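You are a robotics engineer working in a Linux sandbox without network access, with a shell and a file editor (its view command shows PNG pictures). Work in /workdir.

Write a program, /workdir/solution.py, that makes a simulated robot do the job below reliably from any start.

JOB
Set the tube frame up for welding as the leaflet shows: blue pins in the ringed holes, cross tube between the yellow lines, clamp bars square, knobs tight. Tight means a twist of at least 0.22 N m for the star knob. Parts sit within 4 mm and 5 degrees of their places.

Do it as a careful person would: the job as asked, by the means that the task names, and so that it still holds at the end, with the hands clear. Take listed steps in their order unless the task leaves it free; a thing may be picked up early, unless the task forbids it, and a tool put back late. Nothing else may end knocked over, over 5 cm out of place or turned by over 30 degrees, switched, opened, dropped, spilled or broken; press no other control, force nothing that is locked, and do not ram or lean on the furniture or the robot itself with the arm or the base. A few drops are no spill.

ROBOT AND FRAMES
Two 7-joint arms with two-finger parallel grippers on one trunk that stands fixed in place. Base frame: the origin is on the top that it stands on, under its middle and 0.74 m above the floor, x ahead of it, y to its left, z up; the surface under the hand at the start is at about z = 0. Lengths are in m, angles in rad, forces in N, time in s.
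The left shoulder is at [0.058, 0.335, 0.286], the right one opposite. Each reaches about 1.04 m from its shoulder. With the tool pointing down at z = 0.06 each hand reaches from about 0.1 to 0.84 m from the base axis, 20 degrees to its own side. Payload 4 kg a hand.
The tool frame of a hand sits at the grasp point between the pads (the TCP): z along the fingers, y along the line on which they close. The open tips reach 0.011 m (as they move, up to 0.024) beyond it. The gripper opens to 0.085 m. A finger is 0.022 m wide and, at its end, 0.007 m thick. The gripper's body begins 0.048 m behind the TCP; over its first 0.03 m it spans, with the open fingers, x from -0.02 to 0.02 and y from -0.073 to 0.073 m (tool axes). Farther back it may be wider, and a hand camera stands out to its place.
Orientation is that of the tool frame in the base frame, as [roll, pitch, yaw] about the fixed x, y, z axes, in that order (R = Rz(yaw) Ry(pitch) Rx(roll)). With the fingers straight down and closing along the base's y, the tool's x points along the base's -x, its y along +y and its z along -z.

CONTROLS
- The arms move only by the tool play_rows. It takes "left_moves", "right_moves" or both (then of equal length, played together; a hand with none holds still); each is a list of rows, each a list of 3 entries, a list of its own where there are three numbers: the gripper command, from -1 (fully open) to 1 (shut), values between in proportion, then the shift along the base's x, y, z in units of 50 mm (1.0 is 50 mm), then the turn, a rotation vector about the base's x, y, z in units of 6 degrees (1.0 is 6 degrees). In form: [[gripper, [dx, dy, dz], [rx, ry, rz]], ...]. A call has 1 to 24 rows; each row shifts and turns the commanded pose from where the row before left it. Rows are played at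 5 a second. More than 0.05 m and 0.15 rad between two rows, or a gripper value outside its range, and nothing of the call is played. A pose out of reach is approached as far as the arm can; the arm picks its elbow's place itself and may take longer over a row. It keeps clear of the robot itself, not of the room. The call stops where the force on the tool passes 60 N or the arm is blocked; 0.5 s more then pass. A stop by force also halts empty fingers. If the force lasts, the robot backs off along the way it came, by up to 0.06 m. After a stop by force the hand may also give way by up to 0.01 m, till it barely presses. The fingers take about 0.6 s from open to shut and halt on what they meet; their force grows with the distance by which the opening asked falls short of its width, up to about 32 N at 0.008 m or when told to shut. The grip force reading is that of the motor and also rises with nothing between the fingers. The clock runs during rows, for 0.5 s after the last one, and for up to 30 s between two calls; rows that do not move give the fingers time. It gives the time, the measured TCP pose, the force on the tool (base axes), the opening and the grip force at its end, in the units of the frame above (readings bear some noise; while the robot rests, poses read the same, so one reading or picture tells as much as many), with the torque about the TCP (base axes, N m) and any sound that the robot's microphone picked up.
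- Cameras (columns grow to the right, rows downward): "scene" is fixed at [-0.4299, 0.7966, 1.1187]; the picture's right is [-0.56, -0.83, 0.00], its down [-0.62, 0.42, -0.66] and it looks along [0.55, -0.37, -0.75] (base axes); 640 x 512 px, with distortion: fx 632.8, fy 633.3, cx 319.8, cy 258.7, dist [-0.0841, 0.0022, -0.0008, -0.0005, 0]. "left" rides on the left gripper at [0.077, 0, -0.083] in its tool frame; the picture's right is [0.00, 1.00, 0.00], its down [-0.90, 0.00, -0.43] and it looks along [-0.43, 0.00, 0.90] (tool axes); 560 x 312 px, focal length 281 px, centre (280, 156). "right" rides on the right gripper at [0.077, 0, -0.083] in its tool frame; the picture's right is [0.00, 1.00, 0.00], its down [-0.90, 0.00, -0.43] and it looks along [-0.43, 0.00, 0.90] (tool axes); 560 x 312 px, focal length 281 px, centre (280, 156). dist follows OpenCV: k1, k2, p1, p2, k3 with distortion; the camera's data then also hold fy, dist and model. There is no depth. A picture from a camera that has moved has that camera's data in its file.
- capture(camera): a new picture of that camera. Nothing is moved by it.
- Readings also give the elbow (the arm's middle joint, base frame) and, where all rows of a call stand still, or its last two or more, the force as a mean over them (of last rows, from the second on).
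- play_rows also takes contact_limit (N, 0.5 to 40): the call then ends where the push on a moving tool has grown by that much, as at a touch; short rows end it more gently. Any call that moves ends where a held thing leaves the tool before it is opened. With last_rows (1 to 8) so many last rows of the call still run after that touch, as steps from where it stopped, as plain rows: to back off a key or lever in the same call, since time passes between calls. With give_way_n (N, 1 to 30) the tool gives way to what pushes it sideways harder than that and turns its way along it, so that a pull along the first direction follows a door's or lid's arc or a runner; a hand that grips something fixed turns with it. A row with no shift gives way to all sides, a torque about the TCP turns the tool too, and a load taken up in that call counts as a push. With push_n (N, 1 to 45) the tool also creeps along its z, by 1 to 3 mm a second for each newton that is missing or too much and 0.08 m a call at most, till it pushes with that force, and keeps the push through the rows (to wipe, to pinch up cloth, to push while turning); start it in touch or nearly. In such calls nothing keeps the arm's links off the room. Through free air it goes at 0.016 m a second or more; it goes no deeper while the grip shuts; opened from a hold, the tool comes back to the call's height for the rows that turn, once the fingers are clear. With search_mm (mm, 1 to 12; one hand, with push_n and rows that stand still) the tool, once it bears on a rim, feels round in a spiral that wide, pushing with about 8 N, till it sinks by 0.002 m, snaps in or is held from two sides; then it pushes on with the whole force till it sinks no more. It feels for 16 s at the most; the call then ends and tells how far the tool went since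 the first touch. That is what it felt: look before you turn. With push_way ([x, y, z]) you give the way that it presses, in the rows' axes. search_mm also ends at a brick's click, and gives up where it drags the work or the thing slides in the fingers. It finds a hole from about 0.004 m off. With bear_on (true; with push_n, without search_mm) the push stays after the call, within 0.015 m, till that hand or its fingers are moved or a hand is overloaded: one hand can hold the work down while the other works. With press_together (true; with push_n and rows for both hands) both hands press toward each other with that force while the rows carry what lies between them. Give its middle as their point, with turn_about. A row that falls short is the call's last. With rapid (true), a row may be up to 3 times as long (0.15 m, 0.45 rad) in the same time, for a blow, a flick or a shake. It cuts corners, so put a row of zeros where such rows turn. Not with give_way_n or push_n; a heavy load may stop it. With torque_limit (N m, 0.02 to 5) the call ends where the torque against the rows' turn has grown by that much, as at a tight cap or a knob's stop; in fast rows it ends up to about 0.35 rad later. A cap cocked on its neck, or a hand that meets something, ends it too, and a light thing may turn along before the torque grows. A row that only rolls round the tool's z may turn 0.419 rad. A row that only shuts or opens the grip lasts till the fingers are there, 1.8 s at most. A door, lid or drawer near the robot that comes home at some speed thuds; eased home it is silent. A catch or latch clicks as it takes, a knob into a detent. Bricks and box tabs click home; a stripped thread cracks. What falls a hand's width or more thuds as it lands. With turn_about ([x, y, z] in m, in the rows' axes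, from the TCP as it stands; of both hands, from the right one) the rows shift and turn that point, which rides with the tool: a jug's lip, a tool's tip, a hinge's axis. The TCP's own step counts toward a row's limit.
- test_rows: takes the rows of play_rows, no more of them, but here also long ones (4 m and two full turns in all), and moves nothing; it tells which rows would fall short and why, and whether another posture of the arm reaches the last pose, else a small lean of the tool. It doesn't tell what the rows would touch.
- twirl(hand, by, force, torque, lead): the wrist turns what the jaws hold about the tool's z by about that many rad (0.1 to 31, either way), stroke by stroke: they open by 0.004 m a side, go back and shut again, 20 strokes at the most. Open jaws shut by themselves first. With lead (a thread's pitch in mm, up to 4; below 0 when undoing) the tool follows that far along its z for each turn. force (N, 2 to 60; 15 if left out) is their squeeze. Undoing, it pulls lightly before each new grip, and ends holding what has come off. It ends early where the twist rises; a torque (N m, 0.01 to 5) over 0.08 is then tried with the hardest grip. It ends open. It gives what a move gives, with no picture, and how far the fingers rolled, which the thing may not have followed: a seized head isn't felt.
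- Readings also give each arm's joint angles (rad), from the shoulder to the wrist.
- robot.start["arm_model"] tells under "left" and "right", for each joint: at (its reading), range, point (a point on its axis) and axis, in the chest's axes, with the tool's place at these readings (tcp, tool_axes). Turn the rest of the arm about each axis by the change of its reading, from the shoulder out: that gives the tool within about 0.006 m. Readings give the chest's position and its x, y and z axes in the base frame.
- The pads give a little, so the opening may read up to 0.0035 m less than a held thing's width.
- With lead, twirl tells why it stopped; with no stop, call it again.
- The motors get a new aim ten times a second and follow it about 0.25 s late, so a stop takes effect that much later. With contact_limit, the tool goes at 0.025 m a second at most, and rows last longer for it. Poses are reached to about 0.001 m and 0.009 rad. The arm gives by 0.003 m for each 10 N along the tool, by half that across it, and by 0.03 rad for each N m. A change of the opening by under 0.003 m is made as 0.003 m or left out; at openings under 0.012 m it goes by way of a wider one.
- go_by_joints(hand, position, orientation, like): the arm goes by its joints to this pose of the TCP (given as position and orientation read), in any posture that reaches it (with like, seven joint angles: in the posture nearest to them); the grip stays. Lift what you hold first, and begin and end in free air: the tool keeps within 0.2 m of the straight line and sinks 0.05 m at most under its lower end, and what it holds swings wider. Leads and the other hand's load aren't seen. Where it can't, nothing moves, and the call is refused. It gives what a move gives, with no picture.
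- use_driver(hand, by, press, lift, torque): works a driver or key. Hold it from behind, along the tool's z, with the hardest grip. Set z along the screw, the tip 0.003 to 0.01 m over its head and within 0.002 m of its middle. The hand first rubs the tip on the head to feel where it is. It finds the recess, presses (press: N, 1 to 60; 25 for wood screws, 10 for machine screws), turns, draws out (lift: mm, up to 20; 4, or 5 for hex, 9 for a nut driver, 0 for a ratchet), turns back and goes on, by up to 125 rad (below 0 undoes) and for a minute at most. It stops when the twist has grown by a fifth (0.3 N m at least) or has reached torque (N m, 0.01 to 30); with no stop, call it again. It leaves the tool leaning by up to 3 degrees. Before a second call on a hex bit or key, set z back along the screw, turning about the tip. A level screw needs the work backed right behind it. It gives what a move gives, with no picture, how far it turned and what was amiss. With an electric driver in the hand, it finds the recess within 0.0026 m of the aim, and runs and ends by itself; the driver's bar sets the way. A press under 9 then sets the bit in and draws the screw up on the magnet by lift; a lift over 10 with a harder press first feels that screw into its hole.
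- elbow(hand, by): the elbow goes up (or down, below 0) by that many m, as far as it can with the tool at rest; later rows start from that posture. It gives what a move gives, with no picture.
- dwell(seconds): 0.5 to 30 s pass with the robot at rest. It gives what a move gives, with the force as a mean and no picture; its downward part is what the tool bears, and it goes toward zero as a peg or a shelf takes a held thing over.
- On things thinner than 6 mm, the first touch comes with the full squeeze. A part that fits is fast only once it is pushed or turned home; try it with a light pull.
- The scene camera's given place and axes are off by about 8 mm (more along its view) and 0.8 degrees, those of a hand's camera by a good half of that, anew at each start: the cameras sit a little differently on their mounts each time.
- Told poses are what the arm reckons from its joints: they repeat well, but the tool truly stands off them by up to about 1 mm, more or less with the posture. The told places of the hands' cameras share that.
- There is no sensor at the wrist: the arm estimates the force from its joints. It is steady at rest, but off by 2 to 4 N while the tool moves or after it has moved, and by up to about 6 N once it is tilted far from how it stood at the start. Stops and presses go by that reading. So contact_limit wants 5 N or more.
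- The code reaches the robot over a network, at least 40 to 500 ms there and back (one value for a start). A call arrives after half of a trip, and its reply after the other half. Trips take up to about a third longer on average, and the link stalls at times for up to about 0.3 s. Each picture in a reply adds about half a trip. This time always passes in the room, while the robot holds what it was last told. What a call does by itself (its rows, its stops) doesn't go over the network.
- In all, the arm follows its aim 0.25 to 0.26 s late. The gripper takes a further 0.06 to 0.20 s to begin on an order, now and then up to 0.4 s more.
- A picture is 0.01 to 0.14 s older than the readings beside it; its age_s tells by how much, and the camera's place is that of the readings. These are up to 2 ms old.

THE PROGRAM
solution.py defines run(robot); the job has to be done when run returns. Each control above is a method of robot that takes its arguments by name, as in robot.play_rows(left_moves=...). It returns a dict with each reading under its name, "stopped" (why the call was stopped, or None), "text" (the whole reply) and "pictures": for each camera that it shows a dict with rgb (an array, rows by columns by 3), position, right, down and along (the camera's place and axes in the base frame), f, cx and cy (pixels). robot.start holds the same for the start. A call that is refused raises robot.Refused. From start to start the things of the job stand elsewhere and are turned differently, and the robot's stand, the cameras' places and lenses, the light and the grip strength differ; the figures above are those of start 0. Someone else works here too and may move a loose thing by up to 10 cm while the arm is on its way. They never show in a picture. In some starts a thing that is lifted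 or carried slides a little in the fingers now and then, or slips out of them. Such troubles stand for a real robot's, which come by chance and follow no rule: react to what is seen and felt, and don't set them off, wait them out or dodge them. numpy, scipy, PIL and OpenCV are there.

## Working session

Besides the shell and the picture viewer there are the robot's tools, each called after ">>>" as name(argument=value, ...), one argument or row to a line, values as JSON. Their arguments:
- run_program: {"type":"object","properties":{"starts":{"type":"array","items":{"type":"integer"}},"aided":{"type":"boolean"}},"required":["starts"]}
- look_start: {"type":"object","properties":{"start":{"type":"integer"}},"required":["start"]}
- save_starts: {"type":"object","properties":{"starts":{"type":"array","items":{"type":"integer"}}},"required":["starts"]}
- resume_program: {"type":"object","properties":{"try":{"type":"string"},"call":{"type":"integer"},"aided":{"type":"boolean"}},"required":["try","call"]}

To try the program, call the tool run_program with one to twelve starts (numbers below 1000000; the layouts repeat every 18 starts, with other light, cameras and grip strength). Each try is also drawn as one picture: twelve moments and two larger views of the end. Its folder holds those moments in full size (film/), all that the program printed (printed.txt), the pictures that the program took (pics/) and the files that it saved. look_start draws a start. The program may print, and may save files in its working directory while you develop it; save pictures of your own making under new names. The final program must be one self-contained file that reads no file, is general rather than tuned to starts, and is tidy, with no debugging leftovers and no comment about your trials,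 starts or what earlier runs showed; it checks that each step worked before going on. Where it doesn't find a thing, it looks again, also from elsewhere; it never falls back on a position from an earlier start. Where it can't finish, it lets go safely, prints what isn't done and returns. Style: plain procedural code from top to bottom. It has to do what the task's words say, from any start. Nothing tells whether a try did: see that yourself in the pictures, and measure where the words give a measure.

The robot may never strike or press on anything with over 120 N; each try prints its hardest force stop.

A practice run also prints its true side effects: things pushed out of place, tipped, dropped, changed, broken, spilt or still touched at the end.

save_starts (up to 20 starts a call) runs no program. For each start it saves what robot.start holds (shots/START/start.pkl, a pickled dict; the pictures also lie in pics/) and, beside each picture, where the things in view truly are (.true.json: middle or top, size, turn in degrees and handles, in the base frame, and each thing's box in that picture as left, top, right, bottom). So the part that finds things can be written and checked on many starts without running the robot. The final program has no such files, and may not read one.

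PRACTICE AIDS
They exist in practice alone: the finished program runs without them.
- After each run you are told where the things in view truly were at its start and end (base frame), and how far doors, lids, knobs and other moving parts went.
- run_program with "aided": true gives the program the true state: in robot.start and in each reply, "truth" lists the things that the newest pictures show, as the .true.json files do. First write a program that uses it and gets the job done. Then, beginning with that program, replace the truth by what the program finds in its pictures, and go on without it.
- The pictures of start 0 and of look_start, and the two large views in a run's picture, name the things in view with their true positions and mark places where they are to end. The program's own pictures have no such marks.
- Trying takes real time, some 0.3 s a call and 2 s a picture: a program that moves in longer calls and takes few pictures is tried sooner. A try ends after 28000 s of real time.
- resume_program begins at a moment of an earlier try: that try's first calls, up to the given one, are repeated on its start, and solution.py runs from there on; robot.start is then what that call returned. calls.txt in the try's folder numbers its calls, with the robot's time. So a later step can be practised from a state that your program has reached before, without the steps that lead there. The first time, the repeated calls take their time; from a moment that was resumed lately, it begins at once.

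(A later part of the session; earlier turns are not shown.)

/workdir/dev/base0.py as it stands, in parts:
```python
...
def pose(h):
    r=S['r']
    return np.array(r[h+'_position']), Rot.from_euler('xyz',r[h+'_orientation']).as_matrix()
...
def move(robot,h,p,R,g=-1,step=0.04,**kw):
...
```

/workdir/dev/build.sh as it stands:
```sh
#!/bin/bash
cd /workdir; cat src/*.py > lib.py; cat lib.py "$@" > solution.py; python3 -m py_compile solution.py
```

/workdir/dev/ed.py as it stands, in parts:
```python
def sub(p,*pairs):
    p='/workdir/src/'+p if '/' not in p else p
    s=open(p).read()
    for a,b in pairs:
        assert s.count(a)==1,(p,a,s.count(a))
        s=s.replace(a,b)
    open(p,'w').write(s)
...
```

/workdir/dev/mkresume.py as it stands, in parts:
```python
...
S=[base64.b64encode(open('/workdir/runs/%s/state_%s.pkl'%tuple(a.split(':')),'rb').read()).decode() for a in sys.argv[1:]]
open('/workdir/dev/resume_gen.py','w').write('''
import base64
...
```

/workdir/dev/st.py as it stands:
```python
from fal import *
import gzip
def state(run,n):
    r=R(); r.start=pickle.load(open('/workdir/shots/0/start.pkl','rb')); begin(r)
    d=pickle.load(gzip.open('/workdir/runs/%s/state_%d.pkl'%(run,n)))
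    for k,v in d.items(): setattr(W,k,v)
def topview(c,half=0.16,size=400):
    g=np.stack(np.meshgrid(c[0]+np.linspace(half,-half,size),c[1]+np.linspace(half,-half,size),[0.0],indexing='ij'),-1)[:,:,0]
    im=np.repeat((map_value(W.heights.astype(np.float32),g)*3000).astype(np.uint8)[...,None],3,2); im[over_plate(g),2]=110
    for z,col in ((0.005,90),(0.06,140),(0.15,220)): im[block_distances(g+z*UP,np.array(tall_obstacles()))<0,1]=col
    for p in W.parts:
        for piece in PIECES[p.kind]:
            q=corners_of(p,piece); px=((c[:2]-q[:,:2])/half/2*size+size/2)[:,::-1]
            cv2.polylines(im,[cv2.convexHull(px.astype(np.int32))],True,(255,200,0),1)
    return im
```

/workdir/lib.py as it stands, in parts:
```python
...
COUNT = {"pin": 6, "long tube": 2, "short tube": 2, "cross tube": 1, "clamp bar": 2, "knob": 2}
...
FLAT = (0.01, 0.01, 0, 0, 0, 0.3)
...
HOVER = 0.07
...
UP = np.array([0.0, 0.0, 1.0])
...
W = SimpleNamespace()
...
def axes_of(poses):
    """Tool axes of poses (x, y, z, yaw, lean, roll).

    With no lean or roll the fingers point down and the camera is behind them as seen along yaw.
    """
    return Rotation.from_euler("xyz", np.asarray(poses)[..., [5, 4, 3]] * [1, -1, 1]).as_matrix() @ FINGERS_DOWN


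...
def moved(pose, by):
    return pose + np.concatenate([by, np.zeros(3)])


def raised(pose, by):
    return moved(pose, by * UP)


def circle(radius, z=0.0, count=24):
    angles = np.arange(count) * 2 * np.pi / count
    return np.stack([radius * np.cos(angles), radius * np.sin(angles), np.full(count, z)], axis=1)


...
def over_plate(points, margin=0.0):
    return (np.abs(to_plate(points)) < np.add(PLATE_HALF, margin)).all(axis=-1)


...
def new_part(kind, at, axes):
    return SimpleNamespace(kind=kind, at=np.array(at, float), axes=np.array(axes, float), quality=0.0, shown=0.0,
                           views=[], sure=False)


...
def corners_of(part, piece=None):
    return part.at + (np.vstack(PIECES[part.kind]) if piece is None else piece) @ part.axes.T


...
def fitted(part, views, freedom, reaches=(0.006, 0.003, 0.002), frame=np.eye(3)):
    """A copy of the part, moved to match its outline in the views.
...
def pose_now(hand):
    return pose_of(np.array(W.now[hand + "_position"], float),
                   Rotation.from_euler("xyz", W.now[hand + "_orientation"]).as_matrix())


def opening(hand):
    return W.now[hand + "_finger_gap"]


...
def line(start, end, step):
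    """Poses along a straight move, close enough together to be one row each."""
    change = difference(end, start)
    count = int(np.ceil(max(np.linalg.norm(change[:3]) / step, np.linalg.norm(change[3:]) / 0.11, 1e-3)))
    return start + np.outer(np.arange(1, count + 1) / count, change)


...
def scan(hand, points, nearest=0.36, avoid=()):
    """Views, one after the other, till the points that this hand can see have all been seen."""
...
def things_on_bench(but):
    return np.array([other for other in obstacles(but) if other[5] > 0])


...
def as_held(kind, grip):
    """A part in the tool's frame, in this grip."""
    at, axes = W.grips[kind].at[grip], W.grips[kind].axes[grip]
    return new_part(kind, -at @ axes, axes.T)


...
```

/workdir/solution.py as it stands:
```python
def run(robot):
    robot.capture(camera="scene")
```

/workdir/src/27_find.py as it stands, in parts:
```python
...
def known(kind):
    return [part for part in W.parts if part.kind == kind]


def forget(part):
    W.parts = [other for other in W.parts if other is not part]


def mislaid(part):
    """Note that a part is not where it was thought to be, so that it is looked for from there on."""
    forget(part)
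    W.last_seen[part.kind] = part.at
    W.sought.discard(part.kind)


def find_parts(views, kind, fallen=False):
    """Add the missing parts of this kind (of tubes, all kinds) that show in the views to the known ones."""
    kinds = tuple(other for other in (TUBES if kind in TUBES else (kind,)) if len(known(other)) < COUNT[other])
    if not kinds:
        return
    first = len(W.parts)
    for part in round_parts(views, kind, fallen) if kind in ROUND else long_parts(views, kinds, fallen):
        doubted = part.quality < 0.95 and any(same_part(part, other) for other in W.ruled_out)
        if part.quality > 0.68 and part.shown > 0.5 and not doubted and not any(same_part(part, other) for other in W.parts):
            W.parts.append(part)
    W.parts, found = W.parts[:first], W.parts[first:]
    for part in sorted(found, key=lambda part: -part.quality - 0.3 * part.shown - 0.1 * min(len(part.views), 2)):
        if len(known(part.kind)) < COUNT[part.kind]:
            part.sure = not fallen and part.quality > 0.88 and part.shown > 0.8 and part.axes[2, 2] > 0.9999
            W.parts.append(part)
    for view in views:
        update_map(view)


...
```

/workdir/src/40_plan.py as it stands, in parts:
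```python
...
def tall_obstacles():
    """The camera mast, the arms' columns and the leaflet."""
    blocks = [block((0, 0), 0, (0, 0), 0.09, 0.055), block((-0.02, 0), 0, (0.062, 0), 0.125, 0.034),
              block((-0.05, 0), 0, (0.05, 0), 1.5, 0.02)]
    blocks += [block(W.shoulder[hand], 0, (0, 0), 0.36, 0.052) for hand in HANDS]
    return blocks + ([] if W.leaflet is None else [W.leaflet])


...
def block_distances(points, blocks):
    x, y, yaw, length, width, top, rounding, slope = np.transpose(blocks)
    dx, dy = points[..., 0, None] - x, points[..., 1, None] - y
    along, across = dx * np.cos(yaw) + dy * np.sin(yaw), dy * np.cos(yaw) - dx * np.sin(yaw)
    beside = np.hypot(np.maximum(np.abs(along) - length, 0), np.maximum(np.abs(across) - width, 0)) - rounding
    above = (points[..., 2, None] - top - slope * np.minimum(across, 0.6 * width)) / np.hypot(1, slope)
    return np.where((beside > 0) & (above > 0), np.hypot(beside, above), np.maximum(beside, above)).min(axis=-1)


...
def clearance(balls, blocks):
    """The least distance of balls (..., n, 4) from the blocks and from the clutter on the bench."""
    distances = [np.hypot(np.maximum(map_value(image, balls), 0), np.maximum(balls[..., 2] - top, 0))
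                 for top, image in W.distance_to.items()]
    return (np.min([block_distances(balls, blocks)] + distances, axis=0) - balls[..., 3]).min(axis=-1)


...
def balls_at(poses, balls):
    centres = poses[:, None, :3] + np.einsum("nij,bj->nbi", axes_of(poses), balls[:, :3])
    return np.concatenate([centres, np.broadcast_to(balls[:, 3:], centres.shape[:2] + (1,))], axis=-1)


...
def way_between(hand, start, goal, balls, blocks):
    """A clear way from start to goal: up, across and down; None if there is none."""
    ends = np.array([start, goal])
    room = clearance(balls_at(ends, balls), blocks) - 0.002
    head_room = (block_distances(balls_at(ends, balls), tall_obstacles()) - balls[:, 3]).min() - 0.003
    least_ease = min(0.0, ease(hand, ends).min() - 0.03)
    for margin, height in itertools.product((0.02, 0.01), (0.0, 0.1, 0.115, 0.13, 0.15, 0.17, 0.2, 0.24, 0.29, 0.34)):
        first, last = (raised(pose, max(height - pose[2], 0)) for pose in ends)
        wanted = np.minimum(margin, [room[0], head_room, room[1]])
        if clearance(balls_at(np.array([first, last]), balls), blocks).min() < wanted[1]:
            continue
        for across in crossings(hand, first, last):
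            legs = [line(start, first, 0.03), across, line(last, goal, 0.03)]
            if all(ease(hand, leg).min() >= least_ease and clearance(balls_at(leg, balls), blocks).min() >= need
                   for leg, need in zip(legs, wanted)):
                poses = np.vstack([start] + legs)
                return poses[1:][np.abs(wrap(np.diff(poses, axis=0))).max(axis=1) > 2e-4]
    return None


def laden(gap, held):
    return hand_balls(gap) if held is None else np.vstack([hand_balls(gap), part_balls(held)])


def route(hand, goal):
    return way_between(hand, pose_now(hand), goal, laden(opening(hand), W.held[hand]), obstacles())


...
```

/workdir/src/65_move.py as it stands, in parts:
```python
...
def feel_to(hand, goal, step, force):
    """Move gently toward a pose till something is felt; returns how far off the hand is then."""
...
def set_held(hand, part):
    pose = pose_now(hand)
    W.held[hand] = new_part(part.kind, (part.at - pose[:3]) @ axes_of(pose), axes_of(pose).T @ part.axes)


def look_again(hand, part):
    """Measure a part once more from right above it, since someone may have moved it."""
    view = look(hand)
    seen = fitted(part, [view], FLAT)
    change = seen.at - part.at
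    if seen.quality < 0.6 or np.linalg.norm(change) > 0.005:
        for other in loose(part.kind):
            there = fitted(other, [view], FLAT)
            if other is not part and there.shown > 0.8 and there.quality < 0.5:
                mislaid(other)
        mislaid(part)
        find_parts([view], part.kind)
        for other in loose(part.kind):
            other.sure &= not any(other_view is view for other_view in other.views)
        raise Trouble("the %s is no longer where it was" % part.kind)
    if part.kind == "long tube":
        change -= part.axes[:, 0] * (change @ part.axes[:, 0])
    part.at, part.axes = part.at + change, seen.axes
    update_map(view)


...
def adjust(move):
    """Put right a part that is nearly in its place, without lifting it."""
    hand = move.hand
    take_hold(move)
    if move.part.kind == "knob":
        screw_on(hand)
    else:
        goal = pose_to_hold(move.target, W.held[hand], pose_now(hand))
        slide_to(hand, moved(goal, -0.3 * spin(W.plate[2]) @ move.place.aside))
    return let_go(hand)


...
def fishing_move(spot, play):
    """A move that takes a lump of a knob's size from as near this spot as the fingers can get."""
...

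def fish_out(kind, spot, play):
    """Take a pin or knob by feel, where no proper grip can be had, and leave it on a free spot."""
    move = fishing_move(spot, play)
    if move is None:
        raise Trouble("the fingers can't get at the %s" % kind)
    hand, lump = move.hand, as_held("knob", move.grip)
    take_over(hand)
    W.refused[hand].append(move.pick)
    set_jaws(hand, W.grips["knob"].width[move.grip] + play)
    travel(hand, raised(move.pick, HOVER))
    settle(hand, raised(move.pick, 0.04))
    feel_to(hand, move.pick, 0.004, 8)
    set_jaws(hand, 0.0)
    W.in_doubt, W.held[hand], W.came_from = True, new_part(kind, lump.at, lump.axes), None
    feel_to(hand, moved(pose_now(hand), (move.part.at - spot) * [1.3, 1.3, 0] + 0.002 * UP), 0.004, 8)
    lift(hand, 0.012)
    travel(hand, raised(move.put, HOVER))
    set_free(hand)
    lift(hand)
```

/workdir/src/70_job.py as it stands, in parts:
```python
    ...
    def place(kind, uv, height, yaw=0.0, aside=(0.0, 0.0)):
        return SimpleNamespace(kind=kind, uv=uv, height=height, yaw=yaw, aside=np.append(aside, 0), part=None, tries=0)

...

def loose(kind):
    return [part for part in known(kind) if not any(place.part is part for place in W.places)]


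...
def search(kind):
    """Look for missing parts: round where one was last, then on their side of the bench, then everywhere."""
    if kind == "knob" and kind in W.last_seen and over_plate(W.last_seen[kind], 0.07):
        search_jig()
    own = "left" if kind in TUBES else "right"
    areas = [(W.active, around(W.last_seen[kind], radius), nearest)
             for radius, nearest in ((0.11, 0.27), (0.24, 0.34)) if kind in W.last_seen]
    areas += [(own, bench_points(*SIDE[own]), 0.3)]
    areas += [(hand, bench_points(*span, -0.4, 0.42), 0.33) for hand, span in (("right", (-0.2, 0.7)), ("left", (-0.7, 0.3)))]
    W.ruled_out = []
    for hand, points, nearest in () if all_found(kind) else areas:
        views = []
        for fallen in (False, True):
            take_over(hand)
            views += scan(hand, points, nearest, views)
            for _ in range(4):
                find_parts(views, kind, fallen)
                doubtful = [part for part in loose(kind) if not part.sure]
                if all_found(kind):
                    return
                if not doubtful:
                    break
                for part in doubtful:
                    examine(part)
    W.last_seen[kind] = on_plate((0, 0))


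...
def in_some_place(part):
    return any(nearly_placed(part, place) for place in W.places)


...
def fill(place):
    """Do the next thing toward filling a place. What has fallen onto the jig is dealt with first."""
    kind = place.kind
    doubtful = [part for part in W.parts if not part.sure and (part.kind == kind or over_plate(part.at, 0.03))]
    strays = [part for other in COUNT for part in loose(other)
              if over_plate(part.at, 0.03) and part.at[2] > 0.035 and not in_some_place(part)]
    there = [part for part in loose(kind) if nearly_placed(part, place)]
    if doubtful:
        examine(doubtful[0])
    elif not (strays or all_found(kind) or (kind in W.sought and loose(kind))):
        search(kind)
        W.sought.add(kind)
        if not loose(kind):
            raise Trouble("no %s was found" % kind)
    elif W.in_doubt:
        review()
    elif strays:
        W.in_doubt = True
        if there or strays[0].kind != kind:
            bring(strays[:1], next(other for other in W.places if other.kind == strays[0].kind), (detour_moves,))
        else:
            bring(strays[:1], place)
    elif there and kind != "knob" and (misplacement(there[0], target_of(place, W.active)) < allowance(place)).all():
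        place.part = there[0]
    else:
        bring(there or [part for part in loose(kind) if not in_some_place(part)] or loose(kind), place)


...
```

View /workdir/view/a.png

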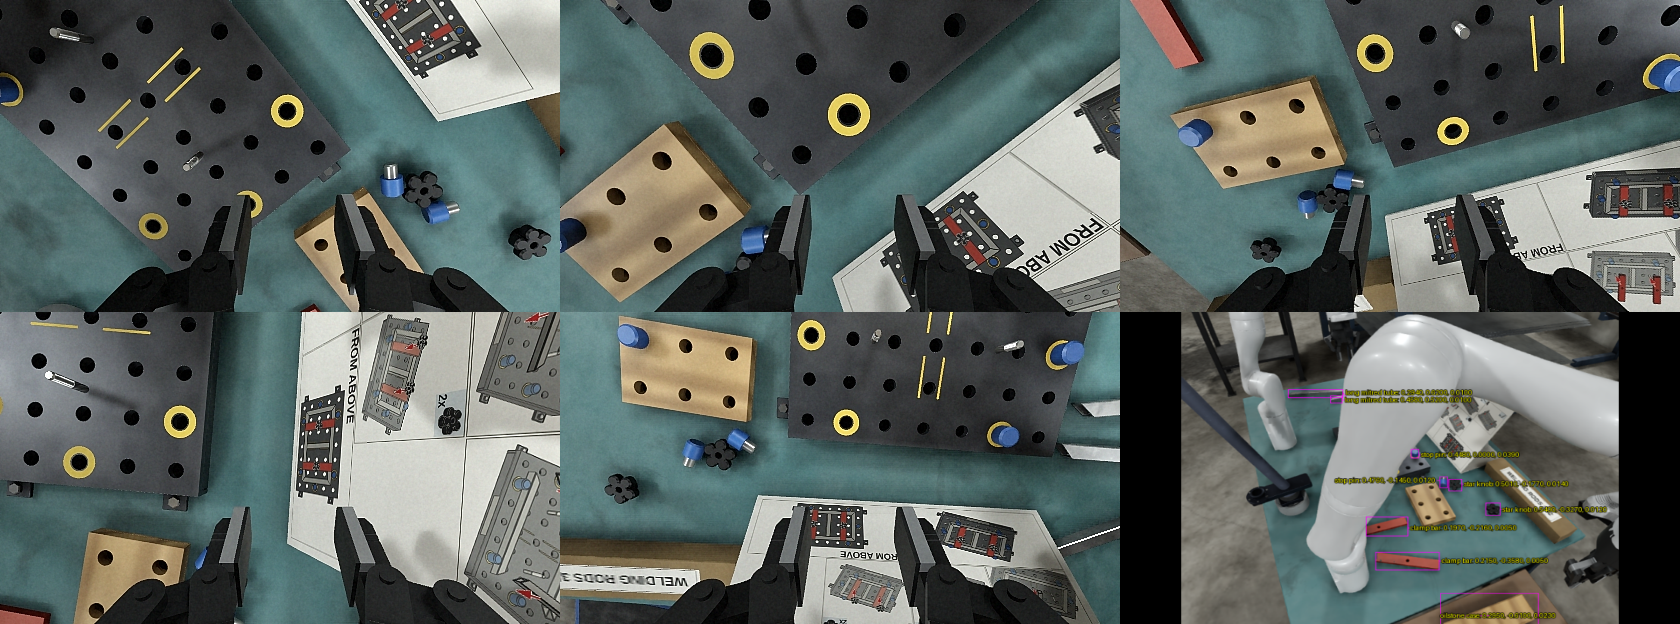

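```bash
cd /workdir && cat > /tmp/e.py <<'EOF'
import sys; sys.path.insert(0,'/workdir/dev')
from ed import *
sub('40_plan.py',
('''    beside = np.hypot(np.maximum(np.abs(along) - length, 0), np.maximum(np.abs(across) - width, 0)) - rounding
    above = (points[..., 2, None] - top - slope * np.minimum(across, 0.6 * width)) / np.hypot(1, slope)
    return np.where((beside > 0) & (above > 0), np.hypot(beside, above), np.maximum(beside, above)).min(axis=-1)
''','''    beside = off_corner(np.abs(along) - length, np.abs(across) - width) - rounding
    above = (points[..., 2, None] - top - slope * np.minimum(across, 0.6 * width)) / np.hypot(1, slope)
    return off_corner(beside, above).min(axis=-1)


def off_corner(one, other):
    """The distance from a square corner, given those from its two faces; inside it is below 0."""
    return np.where((one > 0) & (other > 0), np.hypot(one, other), np.maximum(one, other))
'''),
('''    for margin, height in itertools.product((0.02, 0.01), (0.0, 0.1, 0.115, 0.13, 0.15, 0.17, 0.2, 0.24, 0.29, 0.34)):
''','''    margins = (0.02, 0.01) if head_room > 0.004 else (0.02, 0.01, head_room)
    for margin, height in itertools.product(margins, (0.0, 0.1, 0.115, 0.13, 0.15, 0.17, 0.2, 0.24, 0.29, 0.34)):
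'''),
('[room[0], head_room, room[1]]','[room[0], max(head_room, 0.004), room[1]]'))
sub('65_move.py',
('''            there = fitted(other, [view], FLAT)
            if other is not part and there.shown > 0.8 and there.quality < 0.5:
''','''            if other is not part and is_gone(other, [view]):
'''),
('''    hand, lump = move.hand, as_held("knob", move.grip)
''','''    hand = move.hand
'''),
('''    W.in_doubt, W.held[hand], W.came_from = True, new_part(kind, lump.at, lump.axes), None
    feel_to(hand, moved(pose_now(hand), (move.part.at - spot) * [1.3, 1.3, 0] + 0.002 * UP), 0.004, 8)
''','''    set_held(hand, new_part(kind, spot, np.eye(3)))
    W.in_doubt, W.came_from = True, None
    feel_to(hand, max((moved(pose_now(hand), aside) for aside in circle(0.02, 0.002, 8)),
                      key=lambda pose: room_to_lift(hand, pose)), 0.004, 8)
'''),
('''def fish_out(kind''','''def room_to_lift(hand, pose):
    poses = line(raised(pose, 0.02), raised(pose, HOVER), 0.01)
    return clearance(balls_at(poses, laden(opening(hand), W.held[hand])), things_on_bench(None)).mean()


def fish_out(kind'''))
sub('27_find.py',('''def find_parts(views''','''def is_gone(part, views):
    """Whether the views show a part's spot, but not the part."""
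    there = fitted(part, views, FLAT)
    return there.shown > 0.8 and there.quality < 0.5


def find_parts(views'''))
sub('70_job.py',('''def loose(kind):
    return [part for part in known(kind) if not any(place.part is part for place in W.places)]
''','''def loose(*kinds):
    return [part for part in W.parts if part.kind in kinds and not any(place.part is part for place in W.places)]
'''),
('''    strays = [part for other in COUNT for part in loose(other)
              if over_plate(part.at, 0.03) and part.at[2] > 0.035 and not in_some_place(part)]
''','''    strays = [part for part in loose(*COUNT) if over_plate(part.at, 0.03) and part.at[2] > 0.035 and not in_some_place(part)]
'''),
('''            views += scan(hand, points, nearest, views)
''','''            views += scan(hand, points, nearest, views)
            for part in [part for part in loose(*COUNT) if fallen and is_gone(part, views)]:
                mislaid(part)
                find_parts(views, part.kind, fallen)
'''))
EOF
python /tmp/e.py && dev/build.sh && cat > /tmp/t.py <<'EOF'
import sys; sys.path.insert(0,'/workdir/dev')
from st import *
state('025_start82',633)
p=loose('knob')[0]; forget(p); c=corners_of(p); spot=np.append((c.min(0)+c.max(0))[:2]/2,p.at[2])
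m=fishing_move(spot,0.008); print(m.pick,m.put)
h=m.hand
def setp(pose): W.now[h+'_position']=pose[:3]; W.now[h+'_orientation']=Rotation.from_matrix(axes_of(pose)).as_euler('xyz'); W.now[h+'_finger_gap']=0.03
setp(m.pick); set_held(h,new_part('knob',spot,np.eye(3)))
for a in circle(0.02,0.002,8): print(a,room_to_lift(h,moved(m.pick,a)))
best=max((moved(m.pick,a) for a in circle(0.02,0.002,8)),key=lambda q:room_to_lift(h,q))
for q in (best,m.pick,moved(m.pick,[-0.025,0,0])):
    setp(raised(q,HOVER)); w=route(h,raised(m.put,HOVER)); b=laden(0.03,W.held[h])
    print(None if w is None else (w[:,2].max(),((block_distances(balls_at(w,b),tall_obstacles())-b[:,3]).min(1)*1000).round()))
EOF
python /tmp/t.py
```

```text
[ 0.581  -0.258   0.0439  1.0367  0.4    -0.    ] [ 0.216   0.1943  0.0315 -2.7489  0.4     0.    ]
[0.02  0.    0.002] -0.014128947652509122
[0.0141 0.0141 0.002 ] -0.026595155266288546
[0.    0.02  0.002] -0.029128843627326862
[-0.0141  0.0141  0.002 ] -0.020245812456554758
[-0.02   0.     0.002] -0.005149620938827471
[-0.0141 -0.0141  0.002 ] 0.007316586674951953
[-0.    -0.02   0.002] 0.007052385962827331
[ 0.0141 -0.0141  0.002 ] -0.001142705415029427
(np.float64(0.2), array([  7.,   8.,  14.,  10.,  23.,  38.,  54.,  70.,  86., 100., 115., 126., 135., 145., 155., 166., 177., 190., 203., 216., 232., 243., 234., 226., 219., 207., 188.,
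       168., 149., 127., 103., 103., 103., 103., 103.]))
(np.float64(0.24), array([-10., -10.,  -8.,   1.,  10.,  15.,  25.,  35.,  47.,  59.,  71.,  84.,  97., 104., 110., 118., 127., 137., 149., 163., 178., 194., 214., 233., 254., 246., 224.,
       203., 184., 163., 145., 126., 103., 103., 103., 103., 103., 103.]))
(np.float64(0.17), array([ -4.,   4.,   6.,  20.,  35.,  51.,  66.,  82.,  96., 112., 125., 133., 143., 153., 164., 174., 187., 199., 212., 227., 234., 225., 218., 211., 205., 186., 166.,
       148., 126., 103., 103., 103., 103.]))
```

```bash
cd /workdir && ls && ls src dev good && wc -l src/* solution.py
```

```text
__pycache__
dev
good
lib.py
pics
runs
shots
solution.py
src
start0
view
dev:
ba.py
base0.py
build.sh
collect.py
common.py
data.py
drop.py
ed.py
f1.py
f2.py
f3.py
fal.py
g1.py
g2.py
g3.py
g4.py
g5.py
k1.py
k2.py
k3.py
k4.py
k5.py
k6.py
log.py
meas.py
mkresume.py
mont.py
o1.py
off.py
p1.py
p2.py
p3.py
p4.py
p5.py
plates.py
resume_gen.py
ring0.py
sheet.py
short.py
st.py
sum.sh
t1.py
t2.py
t3.py
t4.py
t5.py
t6.py
where.py

good:
solution_018.py
src_018

src:
10_head.py
20_cam.py
25_parts.py
27_find.py
30_arm.py
40_plan.py
45_view.py
50_cal.py
60_grip.py
65_move.py
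70_job.py
   145 src/10_head.py
   177 src/20_cam.py
   175 src/25_parts.py
   289 src/27_find.py
    78 src/30_arm.py
   289 src/40_plan.py
    72 src/45_view.py
    96 src/50_cal.py
   205 src/60_grip.py
   246 src/65_move.py
   294 src/70_job.py
  2066 solution.py
  4132 total
```

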